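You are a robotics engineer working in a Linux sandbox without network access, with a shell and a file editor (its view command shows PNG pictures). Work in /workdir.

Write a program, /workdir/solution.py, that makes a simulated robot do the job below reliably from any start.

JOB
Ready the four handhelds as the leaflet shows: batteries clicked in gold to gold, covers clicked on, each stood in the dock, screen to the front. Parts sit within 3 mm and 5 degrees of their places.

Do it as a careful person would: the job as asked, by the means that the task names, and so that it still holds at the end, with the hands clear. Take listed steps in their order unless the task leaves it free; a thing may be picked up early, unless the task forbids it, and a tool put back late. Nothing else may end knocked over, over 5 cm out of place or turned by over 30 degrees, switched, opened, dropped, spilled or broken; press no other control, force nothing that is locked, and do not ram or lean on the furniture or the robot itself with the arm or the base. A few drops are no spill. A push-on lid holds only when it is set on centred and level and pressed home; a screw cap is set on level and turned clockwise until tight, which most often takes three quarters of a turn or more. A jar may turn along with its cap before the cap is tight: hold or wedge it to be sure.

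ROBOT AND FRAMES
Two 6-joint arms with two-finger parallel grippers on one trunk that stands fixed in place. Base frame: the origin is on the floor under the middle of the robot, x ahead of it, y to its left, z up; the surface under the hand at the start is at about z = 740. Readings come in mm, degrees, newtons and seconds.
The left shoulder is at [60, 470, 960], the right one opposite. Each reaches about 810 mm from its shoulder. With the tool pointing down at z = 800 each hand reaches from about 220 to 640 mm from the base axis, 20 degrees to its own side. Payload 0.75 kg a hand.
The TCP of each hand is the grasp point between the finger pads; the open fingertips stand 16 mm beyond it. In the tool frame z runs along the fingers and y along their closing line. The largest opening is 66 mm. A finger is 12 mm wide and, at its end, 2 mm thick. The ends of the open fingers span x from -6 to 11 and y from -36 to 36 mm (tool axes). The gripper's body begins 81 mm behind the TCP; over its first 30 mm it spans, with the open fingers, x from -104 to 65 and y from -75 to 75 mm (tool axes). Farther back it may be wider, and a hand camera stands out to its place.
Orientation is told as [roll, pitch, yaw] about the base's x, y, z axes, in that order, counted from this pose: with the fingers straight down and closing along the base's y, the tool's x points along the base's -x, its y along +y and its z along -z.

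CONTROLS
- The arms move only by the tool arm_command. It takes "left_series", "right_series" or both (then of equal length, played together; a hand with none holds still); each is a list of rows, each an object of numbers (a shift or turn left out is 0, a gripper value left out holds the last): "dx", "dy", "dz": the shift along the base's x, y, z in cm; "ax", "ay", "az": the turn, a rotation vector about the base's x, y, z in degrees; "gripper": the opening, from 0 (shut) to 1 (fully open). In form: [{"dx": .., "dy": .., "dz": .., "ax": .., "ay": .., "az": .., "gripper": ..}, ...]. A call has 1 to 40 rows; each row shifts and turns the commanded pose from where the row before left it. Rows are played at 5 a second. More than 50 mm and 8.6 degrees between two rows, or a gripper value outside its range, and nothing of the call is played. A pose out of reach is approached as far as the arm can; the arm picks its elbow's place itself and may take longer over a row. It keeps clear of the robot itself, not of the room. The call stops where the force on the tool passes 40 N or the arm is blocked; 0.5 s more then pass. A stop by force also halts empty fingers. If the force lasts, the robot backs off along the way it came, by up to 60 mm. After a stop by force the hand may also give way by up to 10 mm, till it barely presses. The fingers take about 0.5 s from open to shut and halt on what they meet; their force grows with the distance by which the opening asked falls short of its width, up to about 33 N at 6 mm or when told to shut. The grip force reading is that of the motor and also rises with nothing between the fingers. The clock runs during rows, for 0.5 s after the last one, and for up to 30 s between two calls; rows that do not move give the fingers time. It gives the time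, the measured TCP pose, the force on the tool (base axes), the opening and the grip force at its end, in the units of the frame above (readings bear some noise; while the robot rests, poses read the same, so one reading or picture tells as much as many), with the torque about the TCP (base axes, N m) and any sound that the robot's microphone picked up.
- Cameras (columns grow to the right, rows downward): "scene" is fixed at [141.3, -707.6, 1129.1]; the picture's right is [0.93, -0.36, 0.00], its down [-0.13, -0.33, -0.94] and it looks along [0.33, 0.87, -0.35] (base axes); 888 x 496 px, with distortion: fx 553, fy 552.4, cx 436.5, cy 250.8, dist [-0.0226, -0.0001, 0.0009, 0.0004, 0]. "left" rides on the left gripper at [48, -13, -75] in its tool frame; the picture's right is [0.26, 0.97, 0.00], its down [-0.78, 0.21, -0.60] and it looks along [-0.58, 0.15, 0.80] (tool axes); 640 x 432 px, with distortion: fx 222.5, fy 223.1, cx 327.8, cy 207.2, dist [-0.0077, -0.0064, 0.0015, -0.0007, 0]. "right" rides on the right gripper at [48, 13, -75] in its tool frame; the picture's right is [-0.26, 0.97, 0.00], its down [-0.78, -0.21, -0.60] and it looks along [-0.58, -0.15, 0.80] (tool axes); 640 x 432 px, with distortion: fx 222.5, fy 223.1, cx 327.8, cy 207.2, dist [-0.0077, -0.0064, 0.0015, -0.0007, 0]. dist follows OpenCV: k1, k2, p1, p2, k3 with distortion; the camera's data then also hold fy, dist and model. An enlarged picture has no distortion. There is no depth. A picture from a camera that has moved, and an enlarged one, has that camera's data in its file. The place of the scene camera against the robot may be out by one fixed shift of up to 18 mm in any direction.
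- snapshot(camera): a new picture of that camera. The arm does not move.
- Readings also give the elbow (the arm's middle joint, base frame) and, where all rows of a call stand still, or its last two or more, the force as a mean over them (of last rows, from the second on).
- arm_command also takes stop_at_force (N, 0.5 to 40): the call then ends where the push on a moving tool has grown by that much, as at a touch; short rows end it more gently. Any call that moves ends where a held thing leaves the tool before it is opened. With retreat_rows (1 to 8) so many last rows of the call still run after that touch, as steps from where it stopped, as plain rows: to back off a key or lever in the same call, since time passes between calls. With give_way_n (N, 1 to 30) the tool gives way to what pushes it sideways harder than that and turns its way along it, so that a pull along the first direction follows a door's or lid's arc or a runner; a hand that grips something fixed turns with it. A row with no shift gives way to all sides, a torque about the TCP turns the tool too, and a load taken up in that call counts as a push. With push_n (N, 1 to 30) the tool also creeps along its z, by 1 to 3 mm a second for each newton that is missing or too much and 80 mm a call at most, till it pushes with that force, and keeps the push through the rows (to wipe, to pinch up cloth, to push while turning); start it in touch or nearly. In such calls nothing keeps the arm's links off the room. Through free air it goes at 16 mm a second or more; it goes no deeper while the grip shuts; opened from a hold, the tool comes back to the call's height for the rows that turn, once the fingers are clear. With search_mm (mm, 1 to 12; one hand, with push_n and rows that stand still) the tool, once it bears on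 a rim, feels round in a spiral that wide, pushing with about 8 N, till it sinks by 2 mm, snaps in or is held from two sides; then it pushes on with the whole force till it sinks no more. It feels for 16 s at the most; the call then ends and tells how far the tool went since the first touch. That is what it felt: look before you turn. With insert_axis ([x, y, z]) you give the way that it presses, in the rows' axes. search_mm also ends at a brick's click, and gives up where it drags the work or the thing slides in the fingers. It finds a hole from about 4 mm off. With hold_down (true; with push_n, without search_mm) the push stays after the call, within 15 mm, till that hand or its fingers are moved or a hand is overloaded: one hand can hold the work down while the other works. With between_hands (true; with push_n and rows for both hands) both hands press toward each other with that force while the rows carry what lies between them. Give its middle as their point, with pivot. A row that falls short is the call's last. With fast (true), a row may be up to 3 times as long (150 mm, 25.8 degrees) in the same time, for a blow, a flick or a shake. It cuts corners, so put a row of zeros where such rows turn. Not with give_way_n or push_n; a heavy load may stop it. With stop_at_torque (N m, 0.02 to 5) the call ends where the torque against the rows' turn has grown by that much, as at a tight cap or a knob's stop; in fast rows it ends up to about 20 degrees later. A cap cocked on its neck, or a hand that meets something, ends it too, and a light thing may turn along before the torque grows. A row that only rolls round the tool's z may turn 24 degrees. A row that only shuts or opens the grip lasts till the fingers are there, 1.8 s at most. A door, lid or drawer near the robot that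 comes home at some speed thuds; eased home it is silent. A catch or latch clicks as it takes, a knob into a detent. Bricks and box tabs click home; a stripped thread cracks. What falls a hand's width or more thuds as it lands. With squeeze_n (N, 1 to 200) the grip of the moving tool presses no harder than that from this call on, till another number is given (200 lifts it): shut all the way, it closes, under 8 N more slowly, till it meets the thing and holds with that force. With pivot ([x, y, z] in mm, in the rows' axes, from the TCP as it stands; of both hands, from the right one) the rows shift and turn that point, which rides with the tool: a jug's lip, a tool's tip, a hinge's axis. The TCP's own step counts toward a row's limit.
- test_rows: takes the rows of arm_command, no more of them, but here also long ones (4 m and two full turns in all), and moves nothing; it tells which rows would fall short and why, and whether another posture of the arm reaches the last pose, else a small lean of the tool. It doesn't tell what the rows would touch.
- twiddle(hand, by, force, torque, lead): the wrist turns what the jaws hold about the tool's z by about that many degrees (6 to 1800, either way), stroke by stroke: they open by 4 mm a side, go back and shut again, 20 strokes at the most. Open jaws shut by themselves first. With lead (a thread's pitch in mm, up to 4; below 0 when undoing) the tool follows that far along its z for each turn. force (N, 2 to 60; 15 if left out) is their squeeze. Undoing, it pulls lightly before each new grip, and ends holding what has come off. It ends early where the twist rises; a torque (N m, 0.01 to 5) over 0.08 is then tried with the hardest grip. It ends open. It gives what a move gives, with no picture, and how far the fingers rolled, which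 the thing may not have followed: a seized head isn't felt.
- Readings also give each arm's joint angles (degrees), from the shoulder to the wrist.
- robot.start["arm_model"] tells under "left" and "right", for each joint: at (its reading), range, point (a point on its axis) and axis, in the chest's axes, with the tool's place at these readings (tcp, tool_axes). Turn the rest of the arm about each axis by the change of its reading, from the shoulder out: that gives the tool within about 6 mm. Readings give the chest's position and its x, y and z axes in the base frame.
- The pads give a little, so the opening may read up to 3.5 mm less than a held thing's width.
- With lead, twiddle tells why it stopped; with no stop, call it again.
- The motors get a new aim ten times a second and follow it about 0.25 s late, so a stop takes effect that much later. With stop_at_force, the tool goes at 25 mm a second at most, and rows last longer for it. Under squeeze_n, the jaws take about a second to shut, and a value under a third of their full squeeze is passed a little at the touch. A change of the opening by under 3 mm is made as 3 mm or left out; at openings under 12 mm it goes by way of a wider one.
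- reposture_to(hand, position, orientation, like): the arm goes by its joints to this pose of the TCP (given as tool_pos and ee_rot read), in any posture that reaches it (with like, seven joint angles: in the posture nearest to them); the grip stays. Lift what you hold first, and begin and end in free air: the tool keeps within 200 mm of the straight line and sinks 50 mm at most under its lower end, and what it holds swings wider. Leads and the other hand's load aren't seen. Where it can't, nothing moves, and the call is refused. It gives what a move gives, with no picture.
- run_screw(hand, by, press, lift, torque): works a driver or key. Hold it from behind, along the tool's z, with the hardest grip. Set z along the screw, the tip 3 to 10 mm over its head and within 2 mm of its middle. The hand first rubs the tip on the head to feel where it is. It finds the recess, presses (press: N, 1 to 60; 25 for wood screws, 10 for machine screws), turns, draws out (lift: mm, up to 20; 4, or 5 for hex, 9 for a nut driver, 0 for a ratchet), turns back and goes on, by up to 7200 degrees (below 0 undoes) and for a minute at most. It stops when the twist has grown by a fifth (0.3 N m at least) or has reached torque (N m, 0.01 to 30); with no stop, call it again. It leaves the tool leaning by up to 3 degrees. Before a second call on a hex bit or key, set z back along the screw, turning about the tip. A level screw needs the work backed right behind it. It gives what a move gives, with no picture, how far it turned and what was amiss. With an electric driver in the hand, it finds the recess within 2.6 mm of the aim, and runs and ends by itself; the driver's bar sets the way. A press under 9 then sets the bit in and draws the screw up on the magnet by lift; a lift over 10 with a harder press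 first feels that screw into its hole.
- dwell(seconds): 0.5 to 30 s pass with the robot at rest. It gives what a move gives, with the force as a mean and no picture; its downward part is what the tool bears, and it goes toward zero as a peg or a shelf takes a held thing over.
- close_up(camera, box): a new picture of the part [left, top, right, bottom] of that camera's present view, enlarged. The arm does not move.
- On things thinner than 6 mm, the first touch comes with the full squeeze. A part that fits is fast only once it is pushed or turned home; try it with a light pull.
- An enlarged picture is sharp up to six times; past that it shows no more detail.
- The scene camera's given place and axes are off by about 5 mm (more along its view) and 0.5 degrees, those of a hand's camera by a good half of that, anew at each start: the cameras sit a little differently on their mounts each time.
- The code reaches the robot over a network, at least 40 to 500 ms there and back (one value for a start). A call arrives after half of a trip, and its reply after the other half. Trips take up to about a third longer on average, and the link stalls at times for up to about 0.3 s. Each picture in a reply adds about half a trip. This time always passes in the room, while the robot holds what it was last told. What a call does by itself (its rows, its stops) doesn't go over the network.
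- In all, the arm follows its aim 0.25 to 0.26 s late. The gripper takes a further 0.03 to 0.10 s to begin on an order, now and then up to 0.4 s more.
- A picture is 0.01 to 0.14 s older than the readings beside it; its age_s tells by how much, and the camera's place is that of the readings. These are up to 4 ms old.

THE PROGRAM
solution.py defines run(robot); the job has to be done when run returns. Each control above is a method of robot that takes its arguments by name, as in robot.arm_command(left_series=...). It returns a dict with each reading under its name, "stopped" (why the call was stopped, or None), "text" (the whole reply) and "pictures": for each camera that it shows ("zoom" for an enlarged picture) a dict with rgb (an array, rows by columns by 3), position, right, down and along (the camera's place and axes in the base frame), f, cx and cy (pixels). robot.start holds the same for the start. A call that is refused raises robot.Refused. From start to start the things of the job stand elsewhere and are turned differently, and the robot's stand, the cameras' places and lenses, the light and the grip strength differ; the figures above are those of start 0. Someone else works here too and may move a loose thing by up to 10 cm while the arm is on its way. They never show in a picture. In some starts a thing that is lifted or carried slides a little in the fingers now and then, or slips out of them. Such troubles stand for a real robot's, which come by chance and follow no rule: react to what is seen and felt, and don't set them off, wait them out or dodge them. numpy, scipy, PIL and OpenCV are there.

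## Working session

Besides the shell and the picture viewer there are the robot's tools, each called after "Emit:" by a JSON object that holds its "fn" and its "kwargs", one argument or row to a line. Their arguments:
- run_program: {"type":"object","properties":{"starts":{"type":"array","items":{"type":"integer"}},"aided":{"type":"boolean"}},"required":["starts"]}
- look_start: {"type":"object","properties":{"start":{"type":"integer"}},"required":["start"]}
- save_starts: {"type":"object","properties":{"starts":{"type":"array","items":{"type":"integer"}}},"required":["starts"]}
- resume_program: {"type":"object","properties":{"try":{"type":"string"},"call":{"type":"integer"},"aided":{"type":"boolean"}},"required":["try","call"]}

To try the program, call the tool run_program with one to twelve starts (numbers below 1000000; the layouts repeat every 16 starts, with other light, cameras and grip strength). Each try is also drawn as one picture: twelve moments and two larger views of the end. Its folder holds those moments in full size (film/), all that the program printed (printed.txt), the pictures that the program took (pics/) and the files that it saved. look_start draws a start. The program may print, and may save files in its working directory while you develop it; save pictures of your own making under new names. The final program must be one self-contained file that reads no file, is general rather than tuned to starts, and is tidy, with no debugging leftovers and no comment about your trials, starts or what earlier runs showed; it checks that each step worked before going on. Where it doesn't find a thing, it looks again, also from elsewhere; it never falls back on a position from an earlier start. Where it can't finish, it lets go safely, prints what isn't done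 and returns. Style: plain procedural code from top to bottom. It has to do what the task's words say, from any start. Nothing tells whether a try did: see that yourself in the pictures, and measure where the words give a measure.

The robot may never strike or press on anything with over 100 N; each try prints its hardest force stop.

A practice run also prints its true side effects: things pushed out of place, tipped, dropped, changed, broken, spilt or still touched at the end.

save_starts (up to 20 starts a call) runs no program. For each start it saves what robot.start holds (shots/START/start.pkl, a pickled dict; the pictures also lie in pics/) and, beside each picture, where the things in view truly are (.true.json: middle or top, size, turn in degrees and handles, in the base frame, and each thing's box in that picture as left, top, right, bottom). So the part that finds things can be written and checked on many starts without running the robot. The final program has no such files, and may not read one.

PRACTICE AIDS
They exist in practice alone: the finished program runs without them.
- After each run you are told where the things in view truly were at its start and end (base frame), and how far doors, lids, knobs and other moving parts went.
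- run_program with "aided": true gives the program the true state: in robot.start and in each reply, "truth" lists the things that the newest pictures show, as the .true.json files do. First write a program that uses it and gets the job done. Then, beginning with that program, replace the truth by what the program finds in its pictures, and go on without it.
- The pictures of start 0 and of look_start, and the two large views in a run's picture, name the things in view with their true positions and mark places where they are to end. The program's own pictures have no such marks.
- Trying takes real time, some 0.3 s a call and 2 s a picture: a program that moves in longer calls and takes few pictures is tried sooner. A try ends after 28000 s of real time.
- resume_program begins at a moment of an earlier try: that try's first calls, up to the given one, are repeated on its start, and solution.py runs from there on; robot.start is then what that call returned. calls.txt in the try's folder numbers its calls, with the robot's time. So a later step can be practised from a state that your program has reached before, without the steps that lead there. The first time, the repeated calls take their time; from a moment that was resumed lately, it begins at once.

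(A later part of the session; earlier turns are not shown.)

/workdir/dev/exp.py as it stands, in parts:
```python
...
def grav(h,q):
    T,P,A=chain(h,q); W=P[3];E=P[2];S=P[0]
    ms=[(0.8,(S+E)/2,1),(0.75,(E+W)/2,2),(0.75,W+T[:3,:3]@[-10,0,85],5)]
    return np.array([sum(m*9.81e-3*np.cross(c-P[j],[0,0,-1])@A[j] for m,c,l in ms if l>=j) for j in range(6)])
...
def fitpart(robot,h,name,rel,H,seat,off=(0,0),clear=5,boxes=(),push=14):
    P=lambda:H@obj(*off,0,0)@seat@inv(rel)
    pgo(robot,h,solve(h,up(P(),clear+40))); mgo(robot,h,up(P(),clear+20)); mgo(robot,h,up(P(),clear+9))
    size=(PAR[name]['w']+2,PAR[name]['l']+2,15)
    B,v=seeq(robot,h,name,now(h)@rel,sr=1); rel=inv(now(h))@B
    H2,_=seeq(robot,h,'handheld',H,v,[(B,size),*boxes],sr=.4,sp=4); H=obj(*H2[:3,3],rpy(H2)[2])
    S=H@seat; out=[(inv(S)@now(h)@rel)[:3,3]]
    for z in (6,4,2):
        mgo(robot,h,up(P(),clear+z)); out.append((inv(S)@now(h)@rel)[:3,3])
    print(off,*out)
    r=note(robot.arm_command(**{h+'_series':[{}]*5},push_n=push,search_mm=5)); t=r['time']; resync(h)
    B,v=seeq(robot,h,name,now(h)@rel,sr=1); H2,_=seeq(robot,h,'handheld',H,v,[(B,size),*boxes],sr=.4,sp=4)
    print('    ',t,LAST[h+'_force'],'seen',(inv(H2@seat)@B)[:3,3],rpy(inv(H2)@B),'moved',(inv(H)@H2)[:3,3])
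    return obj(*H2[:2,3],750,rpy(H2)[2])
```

```bash
mkdir -p /workdir/src; cd /workdir/src; cat > 1_base.py <<'E'
"""Readies four handhelds: batteries in, covers on, each stood in the dock.

Lengths are in mm and poses are 4x4 matrices in the base frame. Things are found by fitting the
edges of small models to hand-camera pictures. The same pictures calibrate the soft arms.
"""
from itertools import product

import cv2
import numpy as np

DEG = np.pi / 180
TABLE = 740.0
SIDE = {"left": 1.0, "right": -1.0}
OTHER = {"left": "right", "right": "left"}

ARMS = {}       # hand -> readings, calibration and what it holds
THINGS = []     # what lies or stands on the table, each a dict with kind and pose


class Mishap(Exception):
    """A step did not work: the table has to be looked over before going on."""


# ---------------------------------------------------------------- poses

def rot(vector):
    return cv2.Rodrigues(np.asarray(vector, float))[0]


def rotvec(matrix):
    return cv2.Rodrigues(np.ascontiguousarray(matrix[:3, :3]))[0].ravel()


def pose(rotation, position):
    result = np.eye(4)
    result[:3, :3], result[:3, 3] = rotation, position
    return result


def frame(x=0.0, y=0.0, z=0.0, roll=0.0, pitch=0.0, yaw=0.0):
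    return pose(rot([0, 0, yaw * DEG]) @ rot([0, pitch * DEG, 0]) @ rot([roll * DEG, 0, 0]), [x, y, z])


def inv(p):
    return pose(p[:3, :3].T, -p[:3, :3].T @ p[:3, 3])


def apply(p, points):
    return np.asarray(points) @ p[:3, :3].T + p[:3, 3]


def shifted(p, vector):
    return pose(p[:3, :3], p[:3, 3] + vector)


def raised(p, height):
    return shifted(p, [0, 0, height])


def nudged(p, step):
    """The pose after a shift and a turn about its own origin, both in the outer axes."""
    return pose(rot(step[3:]) @ p[:3, :3], p[:3, 3] + step[:3])


def difference(a, b):
    """The step that nudges b onto a."""
    return np.r_[a[:3, 3] - b[:3, 3], rotvec(a[:3, :3] @ b[:3, :3].T)]


def distance(a, b):
    return np.linalg.norm(a[:3, 3] - b[:3, 3])


def angle(a, b):
    return np.linalg.norm(difference(a, b)[3:]) / DEG


def heading(p):
    return np.arctan2(p[1, 0], p[0, 0]) / DEG


def unit(vectors):
    return vectors / (np.linalg.norm(vectors, axis=-1, keepdims=True) + 1e-12)


# ---------------------------------------------------------------- the arms

DOWN = frame(pitch=180)
UPPER_ARM, FOREARM, HAND = np.array([59.55, 0.0, 300.0]), 300.0, 199.8
JOINT_MIN = np.radians([-175, -104, 2, -175, 8, -175])
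JOINT_MAX = np.radians([175, 70, 178, 175, 126, 175])

# Calibration of one arm: joint offsets, sag per N m, shift of the base, the camera's turn on its mount.
OFFSET, SAG, SHIFT, MOUNT = slice(0, 6), slice(6, 12), slice(12, 15), slice(15, 18)
CAL_START = np.r_[np.zeros(6), np.radians([0, 0, -0.12, -0.4, -0.4, 0]), np.zeros(6)]
CAL_SPREAD = np.r_[np.radians([0.8, 0.8, 0.8, 3, 3, 3, 0.01, 0.04, 0.08, 0.3, 0.2, 0.01]),
                   [6, 6, 5], np.radians([0.25, 0.25, 0.25])]


def shoulder(hand):
    return np.array([60.0, 470.0 * SIDE[hand], 960.0])


def chain(hand, q):
    """The tool's pose, and a point on the axis and the axis of every joint."""
    s = -SIDE[hand]
    r1 = rot([0, 0, s * q[0]])
    r3 = r1 @ rot([0, q[1] + q[2], 0])
    r4 = r3 @ rot([0, 0, s * q[3]])
    r6 = r4 @ rot([0, q[4], 0]) @ rot([0, 0, s * q[5]])
    base = shoulder(hand)
    elbow = base + r1 @ rot([0, q[1], 0]) @ UPPER_ARM
    wrist = elbow + r3[:, 2] * FOREARM
    axes = np.array([[0, 0, s], r1[:, 1], r1[:, 1], s * r3[:, 2], r4[:, 1], s * r6[:, 2]])
    return pose(r6, wrist + r6[:, 2] * HAND), np.array([base, base, elbow, wrist, wrist, wrist]), axes


def joints_for(hand, tool):
    """Joint angles of the nominal arm, elbow up; beyond its reach the arm is stretched."""
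    s = -SIDE[hand]
    wrist = tool[:3, 3] - HAND * tool[:3, 2] - shoulder(hand)
    upper, crook = np.linalg.norm(UPPER_ARM), np.arctan2(UPPER_ARM[0], UPPER_ARM[2])
    bend = np.arccos(np.clip((wrist @ wrist - upper ** 2 - FOREARM ** 2) / (2 * upper * FOREARM), -1, 1))
    q1 = np.arctan2(wrist[1], wrist[0])
    q2 = (np.arctan2(np.hypot(*wrist[:2]), wrist[2]) - crook
          - np.arctan2(FOREARM * np.sin(bend), upper + FOREARM * np.cos(bend)))
    q3 = bend + crook
    m = (rot([0, 0, q1]) @ rot([0, q2 + q3, 0])).T @ tool[:3, :3]
    return np.array([s * q1, q2, q3, s * np.arctan2(m[1, 2], m[0, 2]), np.arccos(np.clip(m[2, 2], -1, 1)),
                     s * np.arctan2(m[2, 1], -m[2, 0])])


def weight_torques(hand, q):
    tool, points, axes = chain(hand, q)
    centres = np.array([(points[1] + points[2]) / 2, (points[2] + points[3]) / 2, apply(tool, [-10, 0, -115])])
    weights = np.array([7.8, 7.4, 7.4]) * (np.array([1, 2, 5]) >= np.arange(6)[:, None])
    levers = np.einsum("jk,jki->ji", weights, centres - points[:, None]) / 1000
    return levers[:, 0] * axes[:, 1] - levers[:, 1] * axes[:, 0]


def joint_errors(hand, q):
    cal = ARMS[hand]["cal"]
    return cal[OFFSET] + cal[SAG] * weight_torques(hand, q)


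def tool_at(hand, q):
    """Where the tool truly is when the joints read q."""
    return shifted(chain(hand, q + joint_errors(hand, q))[0], ARMS[hand]["cal"][SHIFT])


def tool_now(hand):
    return tool_at(hand, ARMS[hand]["q"])


def mount(hand):
    arm = ARMS[hand]
    return nudged(arm["mount"], np.r_[arm["mount shift"], arm["cal"][MOUNT]])


def solve(hand, tool):
    """What the joints have to read for the tool to be truly at this pose."""
    q = joints_for(hand, shifted(tool, -ARMS[hand]["cal"][SHIFT]))
    return q - joint_errors(hand, q)


def spare(hand, tool):
    """Degrees that the tightest joint has left at this pose; below 0 it is out of reach."""
    q = joints_for(hand, shifted(tool, -ARMS[hand]["cal"][SHIFT])) - ARMS[hand]["cal"][OFFSET]
    return min((q - JOINT_MIN).min(), (JOINT_MAX - q).min()) / DEG


def read_tool(reply, hand):
    return frame(*reply[hand + "_tool_pos"], *reply[hand + "_ee_rot"]) @ DOWN


def read_camera(picture):
    u, _, vt = np.linalg.svd(np.array([picture["right"], picture["down"], picture["along"]]).T)
    return pose(u @ vt, picture["position"])


def take_readings(reply):
    for hand, arm in ARMS.items():
        arm.update(q=joints_for(hand, read_tool(reply, hand)), width=reply[hand + "_grip_width"],
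                   force=np.array(reply[hand + "_force"]))
    return reply


def start_arms(start):
    for hand in SIDE:
        picture = start["pictures"][hand]
        ARMS[hand] = {"cal": CAL_START.copy(), "mount": inv(read_tool(start, hand)) @ read_camera(picture),
                      "mount shift": np.zeros(3), "lens": (picture["f"], np.array([picture["cx"], picture["cy"]])),
                      "held": None, "grasp": None}
    take_readings(start)


# ---------------------------------------------------------------- shapes

# Cross-sections of a finger from its tip back: z, range of x, range of y beyond half the opening.
FINGER = [(14.5, (-2, 9), (0, 2.8)), (-17, (-13, 15.5), (2, 16)), (-33, (-19, 21), (3, 24)),
          (-52, (-23, 27), (3, 27)), (-78, (-30, 26), (0, 34))]

SIZE = {"handheld": np.array([55.8, 148, 20]), "battery": np.array([36, 58, 14.0]),
        "cover": np.array([45, 67, 12.5]), "dock": np.array([364, 106, 18.0])}
SEAT = {"battery": frame(0, 6, 12), "cover": frame(0, 6, 16.3)}     # in the handheld; +y is its gold, upper end
CUP_SIZE = np.array([72, 36, 42.0])
CUPS = [frame(88 * (k - 1.5), 4, 50.3, roll=-12) for k in range(4)]  # middle of each rim; -y is the dock's front
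YELLOW, BLUE, LIGHT = 0, 1, 2


def finger_sections(width, side):
    return np.array([[[x, side * (width / 2 + y), z] for x in xs for y in ys] for z, xs, ys in FINGER])


def boxes_of(thing, at=None):
    """The thing as solid boxes, each a pose and a size."""
    at = thing["pose"] if at is None else at
    boxes = [(at, SIZE[thing["kind"]])] + [(at @ SEAT[part], SIZE[part]) for part in thing["parts"]]
    if thing["kind"] == "dock":
        boxes += [(at @ cup @ frame(z=-CUP_SIZE[2] / 2), CUP_SIZE) for cup in CUPS]
    return boxes


def outline_edges(at, size, radius, channel, sign, foot=1.0):
    """Edges of a rounded box, seen where they form its outline; foot weighs those of the underside."""
    edges, half, axes = [], size / 2 - radius, np.eye(3)
    for k, si, sj in product(range(3), (-1, 1), (-1, 1)):
        n1, n2 = si * axes[(k + 1) % 3], sj * axes[(k + 2) % 3]
        middle, along = (n1 + n2) * half, axes[k] * half
        weight = foot if (n1 + n2)[2] < 0 else 1.0
        if weight:
            edges.append((apply(at, middle - along), apply(at, middle + along), at[:3, :3] @ n1, at[:3, :3] @ n2,
                          radius, True, channel, sign, weight))
    return edges


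def patch_edges(at, width, length, channel, sign, sides=4):
    """Edges of a rectangle on a face that looks along the z of at; the fourth side is the one at +y."""
    half = np.array([width, length, 0]) / 2
    edges = []
    for out in np.array([[1, 0, 0], [-1, 0, 0], [0, -1, 0], [0, 1, 0]])[:sides]:
        along = np.abs(out[[1, 0, 2]]) * half
        edges.append((apply(at, out * half - along), apply(at, out * half + along), at[:3, 2], at[:3, :3] @ out,
                      0.0, False, channel, sign, 1.0))
    return edges


def battery_edges(at):
    edges = outline_edges(at, SIZE["battery"], 1.4, BLUE, 1) + patch_edges(at @ frame(0, -8, 7.1), 22.2, 30.2, BLUE, -1)
    for x in (-10, 0, 10):
        edges += patch_edges(at @ frame(x, 23.5, 7.2), 6.1, 11, BLUE, -1, sides=3)
    return edges


def cover_edges(at):
    edges = outline_edges(at, SIZE["cover"], 1.5, LIGHT, -1, foot=0.15)
    for y in (-12, -6, 0, 6, 12):
        edges += patch_edges(at @ frame(0, y, 6.75), 24, 1.6, LIGHT, 1)[2:]
    return edges


def handheld_edges(parts):
    edges = (outline_edges(frame(), SIZE["handheld"], 4.5, YELLOW, 1)
             + patch_edges(frame(0, -52, 10.1), 34.1, 12.1, YELLOW, -1))
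    if "cover" in parts:
        return edges + cover_edges(SEAT["cover"])
    if "battery" in parts:
        return edges + battery_edges(SEAT["battery"])
    edges += patch_edges(frame(0, 6.1, 4.9), 36.6, 58.4, YELLOW, -1)
    for x in (-10, 0, 10):
        edges += patch_edges(frame(x, 29.5, 5.2), 6.1, 9.1, LIGHT, 1)
    return edges


def dock_edges():
    edges = outline_edges(frame(z=1), SIZE["dock"] - [0, 0, 2], 4, LIGHT, -1, foot=0.15)
    for cup in CUPS:
        edges += outline_edges(cup @ frame(z=-CUP_SIZE[2] / 2), CUP_SIZE, 1.5, LIGHT, -1, foot=0)
        edges += patch_edges(cup @ frame(0, -18.1, -17.3, roll=90), 14, 14, LIGHT, -1)
    return edges


def sample_edges(edges, step):
    """Edges as arrays of points along them."""
    counts = [max(2, int(np.linalg.norm(e[1] - e[0]) / step)) for e in edges]
    start, end, *rest = [np.repeat(np.array(column), counts, axis=0) for column in zip(*edges)]
    share = np.concatenate([(np.arange(n) + 0.75) / (n + 0.5) for n in counts])[:, None]
    model = dict(zip(("n1", "n2", "radius", "outline", "channel", "sign", "weight"), rest))
    return dict(model, point=start + share * (end - start), along=unit(end - start))


def model_of(thing):
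    """The thing's edge points, and the boxes by which it hides its own edges."""
    kind, parts = thing["kind"], thing["parts"]
    if kind == "handheld":
        rim = [(frame(22.5 * s, 0, 8), np.array([8, 100, 4])) for s in (-1, 1)]
        rim += [(frame(0, 6.1 + 33.4 * s, 8), np.array([50, 8, 4])) for s in (-1, 1)]
        solid = [(SEAT[part], SIZE[part] - 1.6) for part in parts[-1:]]
        return sample_edges(handheld_edges(parts), 3), rim + solid
    if kind == "dock":
        return sample_edges(dock_edges(), 4), [(at, size - 2.5) for at, size in boxes_of(thing, frame())[1:]]
    return sample_edges(battery_edges(frame()) if kind == "battery" else cover_edges(frame()), 3), []


def new_thing(kind, at, parts=()):
    return {"kind": kind, "pose": at, "parts": list(parts)}


def things(kind):
    return [thing for thing in THINGS if thing["kind"] == kind]


def flat(kind, at):
    """The pose of a thing that lies level on the table near this pose."""
    return frame(at[0, 3], at[1, 3], TABLE + SIZE[kind][2] / 2, yaw=heading(at))


E
cat > 2_vision.py <<'E'
# ---------------------------------------------------------------- seeing

CONTRAST = np.array([0.5, 0.35, 0.45])
SCATTER = np.random.default_rng(0).uniform(-1, 1, (900, 6)) * (np.arange(900) > 0)[:, None]


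def make_view(hand, picture):
    """A picture as yellowness, blueness and brightness, with the pixels that the fingers leave free."""
    rgb = cv2.GaussianBlur(picture["rgb"].astype(np.float32), (0, 0), 0.8)
    total = rgb.sum(2) + 30
    yellow = 3 * (rgb[..., :2].mean(2) - rgb[..., 2]) / total
    arm = ARMS[hand]
    arm["q"] = joints_for(hand, read_camera(picture) @ inv(arm["mount"]))
    view = {"hand": hand, "q": arm["q"], "width": arm["width"], "image": np.dstack([yellow, -yellow, np.log(total)]),
            "f": picture["f"], "centre": np.array([picture["cx"], picture["cy"]])}
    update_view(view)
    return view


def update_view(view):
    """Places the view's camera by the present calibration and masks the fingers."""
    hand = view["hand"]
    view["camera"] = tool_at(hand, view["q"]) @ mount(hand)
    free = np.ones(view["image"].shape[:2], np.uint8)
    for side in (-1, 1):
        corners = project(view, apply(inv(mount(hand)), finger_sections(view["width"], side)))
        for k in range(len(corners) - 1):
            hull = cv2.convexHull(corners[k:k + 2].reshape(-1, 2).round().astype(np.int32))
            cv2.fillConvexPoly(free, hull, 0)
    free = cv2.erode(free, np.ones((5, 5), np.uint8), borderValue=0)
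    view["free"] = free.astype(bool)


def project(view, points):
    return points[..., :2] / np.maximum(points[..., 2:], 5.0) * view["f"] + view["centre"]


def lookup(image, pixels, *channel):
    column = np.clip(pixels[..., 0] + 0.5, 0, image.shape[1] - 1).astype(int)
    row = np.clip(pixels[..., 1] + 0.5, 0, image.shape[0] - 1).astype(int)
    return image[(row, column, *channel)]


def hidden(eye, points, boxes):
    result = np.zeros(len(points), bool)
    for at, size in boxes:
        start = apply(inv(at), eye)
        ray = apply(inv(at), points) - start + 1e-9
        a, b = (-size / 2 - start) / ray, (size / 2 - start) / ray
        enter, leave = np.minimum(a, b).max(1), np.maximum(a, b).min(1)
        result |= (enter < leave) & (enter < 1) & (leave > 0)
    return result


def facing_edges(view, model, at, boxes):
    """The model's edge points that no solid hides, in the camera's frame, with their outward directions."""
    local = inv(view["camera"]) @ at
    point = apply(local, model["point"])
    along, n1, n2 = [model[key] @ local[:3, :3].T for key in ("along", "n1", "n2")]
    ray = unit(point)
    a, b = (n1 * ray).sum(1), (n2 * ray).sum(1)
    out = unit(np.cross(along, ray))
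    out *= np.sign((out * (n2 + n1 * model["outline"][:, None])).sum(1))[:, None]
    point = point + out * model["radius"][:, None]
    index = np.nonzero(np.where(model["outline"], a * b < 0, a < -0.12) & (point[:, 2] > 15))[0]
    index = index[~hidden(view["camera"][:3, 3], apply(view["camera"], point[index]), boxes)]
    return index, point[index], out[index]


def rough_fit(view, model, at, boxes, spread):
    """Tries poses within the spread, in narrowing rounds, for the best contrast across the edges."""
    for scale in (2.0, 0.8, 0.3):
        index, point, out = facing_edges(view, model, at, boxes)
        if len(index) < 8:
            break
        keep = slice(None, None, 1 + len(index) // 130)
        index, point, out = index[keep], point[keep], out[keep]
        local = inv(view["camera"]) @ at
        steps = SCATTER * spread * scale
        shift, turn = steps[:, :3] @ local[:3, :3].T, steps[:, 3:] @ local[:3, :3].T
        pixels = project(view, point + shift[:, None] + np.cross(turn[:, None], point - local[:3, 3]))
        reach = np.maximum(1.5, np.clip(0.2 * scale * spread[:3].max(), 0.7, 5) * view["f"] / point[:, 2:])
        across = unit(out[:, :2]) * reach
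        channel = model["channel"][index]
        step = lookup(view["image"], pixels - across, channel) - lookup(view["image"], pixels + across, channel)
        score = np.tanh(step * model["sign"][index] / CONTRAST[channel])
        best = steps[np.where(lookup(view["free"], pixels), score, 0.15).sum(1).argmax()]
        at = at @ nudged(frame(), best)
    return at


def find_edges(view, model, at, boxes, reach):
    """Searches the picture across each visible edge point; gives the finds and how many were sought."""
    index, point, out = facing_edges(view, model, at, boxes)
    pixels = project(view, point)
    free = lookup(view["free"], pixels)
    index, pixels, out = index[free], pixels[free], out[free]
    if not len(index):
        return index, pixels, out, 0
    across, offsets, rows = unit(out[:, :2]), np.arange(-reach - 2.0, reach + 3), np.arange(len(index))
    profile = 0
    for aside in (-1.5, 0, 1.5):
        line = (pixels + aside * across[:, ::-1] * [1, -1])[:, None] + offsets[:, None] * across[:, None]
        profile = profile + cv2.remap(view["image"], line.astype(np.float32), None, cv2.INTER_LINEAR,
                                      borderMode=cv2.BORDER_REPLICATE)[rows, :, model["channel"][index]]
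    slope = (profile[:, :-2] - profile[:, 2:]) / 6 * model["sign"][index][:, None]
    left, middle, right, offsets = slope[:, :-2], slope[:, 1:-1], slope[:, 2:], offsets[2:-2]
    peak = (middle >= left) & (middle > right) & (middle > 0.025)
    merit = np.sqrt(np.where(peak, middle, 0)) * np.exp(-0.5 * (offsets / reach) ** 2)
    k = merit.argmax(1)
    left, middle, right, found = left[rows, k], middle[rows, k], right[rows, k], peak[rows, k]
    offset = offsets[k] + 0.5 * (left - right) / np.minimum(left - 2 * middle + right, -1e-9)
    return index[found], (pixels + offset[:, None] * across)[found], out[found], len(index)


def edge_errors(view, model, at, index, pixels, out):
    """Pixel distances of the finds from the model's edges, and how a nudge of the model changes them."""
    camera = view["camera"]
    point = apply(at, model["point"][index])
    ray = np.c_[(pixels - view["centre"]) / view["f"], np.ones(len(index))]
    normal = unit(np.cross(model["along"][index] @ at[:3, :3].T @ camera[:3, :3], ray))
    normal *= np.sign((normal * out).sum(1))[:, None]
    local = apply(inv(camera), point)
    scale = view["f"] / local[:, 2] / np.linalg.norm(normal[:, :2], axis=1)
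    slope = normal @ camera[:3, :3].T * scale[:, None]
    error = ((normal * local).sum(1) + model["radius"][index]) * scale
    return error, np.c_[slope, np.cross(point - at[:3, 3], slope)]


def fine_fit(view, model, at, boxes, guess, spread, reaches=(6, 4, 3, 3)):
    """Least-squares fit of the edges, held to the guess by the spread."""
    axes = np.kron(np.eye(2), guess[:3, :3])
    prior = axes @ np.diag(spread ** -2.0) @ axes.T
    for reach in reaches:
        index, pixels, out, sought = find_edges(view, model, at, boxes, reach)
        if len(index) < 10:
            return {"pose": at, "share": 0.0, "count": 0}
        for k in range(3):
            error, slope = edge_errors(view, model, at, index, pixels, out)
            noise = max(0.6, reach / (3 + 2 * k))
            weight = model["weight"][index] / (noise ** 2 + error ** 2) / 4
            info = slope.T @ (slope * weight[:, None])
            at = nudged(at, -np.linalg.solve(info + prior, slope.T @ (weight * error) + prior @ difference(at, guess)))
    count = (np.abs(error) < np.maximum(1.0, 0.5 * np.linalg.norm(slope[:, :3], axis=1))).sum()
    doubt = np.sqrt(np.linalg.eigvalsh(np.linalg.inv(info + prior)[:3, :3])[-1])
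    return {"pose": at, "share": count / sought, "count": count, "info": info, "doubt": doubt}


def spread_of(x, y, z, roll, pitch, yaw):
    """How far a guess may be off, in mm and degrees along the thing's own axes."""
    return np.array([x, y, z, roll * DEG, pitch * DEG, yaw * DEG])


def locate(view, thing, guess, spread):
    """Fits the thing to the view near the guess."""
    model, own = model_of(thing)
    others = [box for other in THINGS if other is not thing and distance(other["pose"], guess) > 8
              for box in boxes_of(other)]
    at = rough_fit(view, model, guess, others + [(guess @ place, size) for place, size in own], spread)
    for reaches in ((7, 4), (3, 3)):
        fit = fine_fit(view, model, at, others + [(at @ place, size) for place, size in own], guess, spread, reaches)
        at = fit["pose"]
    fit["good"] = fit["count"] >= 24 and fit["share"] > (0.4 if thing["kind"] == "dock" else 0.65)
    return fit


def candidates(view, kind, height):
    """Places where a patch of the kind's colour and size shows in the view laid flat at this height."""
    cell = 6 if kind == "dock" else 4
    x, y = np.meshgrid(np.arange(120, 800, cell), np.arange(-760, 760, cell))
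    local = apply(inv(view["camera"]), np.dstack([x, y, np.full(x.shape, height)]))
    pixels = project(view, local)
    seen = lookup(view["free"], pixels) & (np.linalg.norm(local, axis=2) < 2.3 * (view["camera"][2, 3] - height))
    if seen.sum() < 200:
        return []
    yellow, _, light = np.moveaxis(lookup(view["image"], pixels), 2, 0)
    table = seen & (light >= np.percentile(light[seen], 50))
    yellow = yellow - np.median(yellow[table])
    if kind in ("handheld", "battery"):
        value = np.clip(yellow / 0.6 if kind == "handheld" else -yellow / 0.4, 0, 1)
    else:
        value = np.clip(np.median(light[table]) - light - 0.15, 0, 0.8) / 0.8 * (np.abs(yellow) < 0.3)
    value = (value * seen).astype(np.float32)
    half = SIZE[kind][:2] / 2
    radius = int(np.hypot(*half) / cell) + 4
    u, v = np.mgrid[-radius:radius + 1, -radius:radius + 1][::-1] * cell
    yaws, scores = np.arange(0, 180, 5 if kind == "dock" else 10), []
    for cos, sin in zip(np.cos(yaws * DEG), np.sin(yaws * DEG)):
        beyond = np.maximum(np.abs(u * cos + v * sin) - half[0], np.abs(v * cos - u * sin) - half[1])
        inside, ring = beyond < 0, (beyond > cell) & (beyond < 3.5 * cell)
        kernel = (inside / inside.sum() - ring / ring.sum()).astype(np.float32)
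        scores.append(cv2.filter2D(value, -1, kernel, borderType=cv2.BORDER_CONSTANT))
    score, best, result = np.max(scores, 0), np.argmax(scores, 0), []
    while score.max() > 0.3 and len(result) < (1 if kind == "dock" else 8):
        k = np.unravel_index(score.argmax(), score.shape)
        result.append(frame(x[k], y[k], height - SIZE[kind][2] / 3, yaw=yaws[best[k]]))
        score[np.hypot(x - x[k], y - y[k]) < 40] = 0
    return result


def calibrate_mount(hand, views):
    """Places the camera against the fingers, whose outline shows in the brightest of many views."""
    edges, half = [], views[0]["width"] / 2
    for s in (-1, 1):
        upper, lower = np.array([8.4, s * half, 13.9]), np.array([-1.2, s * half, 13.9])
        for a, b, out in ((upper + [0, s * 2.36, 0], [14.8, s * (half + 15.3), -17.1], [1, 0, 1]),
                          (upper, lower, [0, -s, 1]), (lower, [-17.7, s * (half + 4.5), -32.1], [0, -s, 0])):
            edges.append((a, np.array(b), [-0.6, 0, -0.8], out, 0.0, False, LIGHT, -1, 1.0))
    view = dict(views[0], image=np.max([v["image"] for v in views], 0), camera=ARMS[hand]["mount"],
                free=np.ones_like(views[0]["free"]))
    model, spread = sample_edges(edges, 1.5), spread_of(5, 5, 5, 0.05, 0.05, 0.05)
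    fit = fine_fit(view, model, rough_fit(view, model, frame(), [], spread), [], frame(), spread, (10, 6, 4, 3, 3))
    if fit["share"] > 0.5:
        ARMS[hand]["mount shift"] = -fit["pose"][:3, 3]
    return fit["share"] > 0.5


def calibrate_arms(views):
    """Adjusts both arms' calibration and the things' places so that all sightings agree."""
    hands, n = list(ARMS), len(CAL_START)
    first_view = 2 * n + 3 * len(THINGS)
    shake = np.tile(spread_of(0.8, 0.8, 0.6, 0.2, 0.2, 0.1), len(views))
    prior = np.r_[np.tile(CAL_SPREAD, 2), np.tile(spread_of(100, 100, 30, 0, 0, 30)[[0, 1, 5]], len(THINGS)), shake] ** -2
    column = {id(thing): 2 * n + 3 * k for k, thing in enumerate(THINGS)}
    blocks = []
    for k, view in enumerate(views):
        hand, q = view["hand"], view["q"]
        tool, points, axes = chain(hand, q)
        camera = tool_at(hand, q) @ mount(hand)
        joints = np.r_[np.cross(axes, camera[:3, 3] - points).T, axes.T]
        by_cal = np.c_[joints, joints * weight_torques(hand, q), np.eye(6)[:, :3], np.r_[np.zeros((3, 3)), tool[:3, :3]]]
        for thing, local, info in view["sightings"]:
            if id(thing) in column:
                seen, lever, rows = camera @ local, np.eye(6), np.zeros((6, len(prior)))
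                lever[:3, 3:] = np.cross(np.eye(3), seen[:3, 3] - camera[:3, 3]).T
                rows[:, n * hands.index(hand):][:, :n] = lever @ by_cal
                rows[:, first_view + 6 * k:][:, :6] = lever
                rows[:, column[id(thing)]:][:, :3] = -np.eye(6)[:, [0, 1, 5]]
                root = np.linalg.cholesky(info + 1e-6 * np.eye(6)).T
                blocks.append((root @ rows, root @ difference(seen, thing["pose"])))
    if not blocks:
        return
    rows, errors = np.array([b[0] for b in blocks]), np.array([b[1] for b in blocks])
    strayed = np.zeros(len(prior))
    strayed[:2 * n] = np.concatenate([ARMS[hand]["cal"] - CAL_START for hand in hands])
    weight = np.ones(len(blocks))
    for _ in range(5):
        weighted = (rows * weight[:, None, None]).reshape(-1, len(prior)).T
        step = -np.linalg.solve(weighted @ rows.reshape(-1, len(prior)) + np.diag(prior),
                                weighted @ errors.ravel() + prior * strayed)
        weight = 1 / (1 + ((rows @ step + errors) ** 2).sum(1) / 12)
    for k, hand in enumerate(hands):
        ARMS[hand]["cal"] = ARMS[hand]["cal"] + step[n * k:n * k + n]
    for thing in THINGS:
        x, y, yaw = step[column[id(thing)]:][:3]
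        thing["pose"] = nudged(thing["pose"], np.array([x, y, 0, 0, 0, yaw]))


E
cat > /workdir/dev/build.py <<'E'
import glob
src=''.join(open(f).read() for f in sorted(glob.glob('/workdir/src/[0-9]_*.py'))).rstrip()+'\n'
open('/workdir/dev/main.py','w').write(src); print(len(src.split('\n')),'lines')
E
cd /workdir; python3 dev/build.py; python3 - <<'E'
import sys,pickle; sys.path.insert(0,'/workdir/dev')
import main as M, exp as X, numpy as np, time
S=pickle.load(open('shots/2/start.pkl','rb')); M.start_arms(S)
for h in M.SIDE:
    q=np.radians([40,30,80,20,70,-30]); print(np.abs(M.chain(h,q)[0]-X.fk(h,q)).max(), np.abs(M.joints_for(h,X.fk(h,q))-q).max(), M.weight_torques(h,q)-X.grav(h,q), np.abs(M.chain(h,q)[2]-X.chain(h,q)[2]).max())
    print(np.degrees(M.ARMS[h]['q']),S[h+'_joint angles'],M.ARMS[h]['mount'][:3,3])
t=time.time()
for i in range(1000): M.spare(h,M.frame(300,-100,800)@M.DOWN)
print(time.time()-t)
E
```

```text
574 lines
1.4210854715202004e-14 4.440892098500626e-16 [ 0.  0.  0. -0.  0.  0.] 1.1102230246251565e-16
[52.1 17.6 76.6  0.  87.1 51.8] [52.0, 17.5, 0.0, 76.7, 0.0, 87.0, 51.8] [ 49.2 -12.3 -74.6]
1.4210854715202004e-14 4.440892098500626e-16 [ 0.  0.  0. -0.  0.  0.] 1.1102230246251565e-16
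[52.9 21.3 65.5  0.  94.6 52.6] [52.9, 21.2, 0.0, 65.6, 0.1, 94.5, 52.5] [ 47.8  12.6 -74.1]
0.059693098068237305
```

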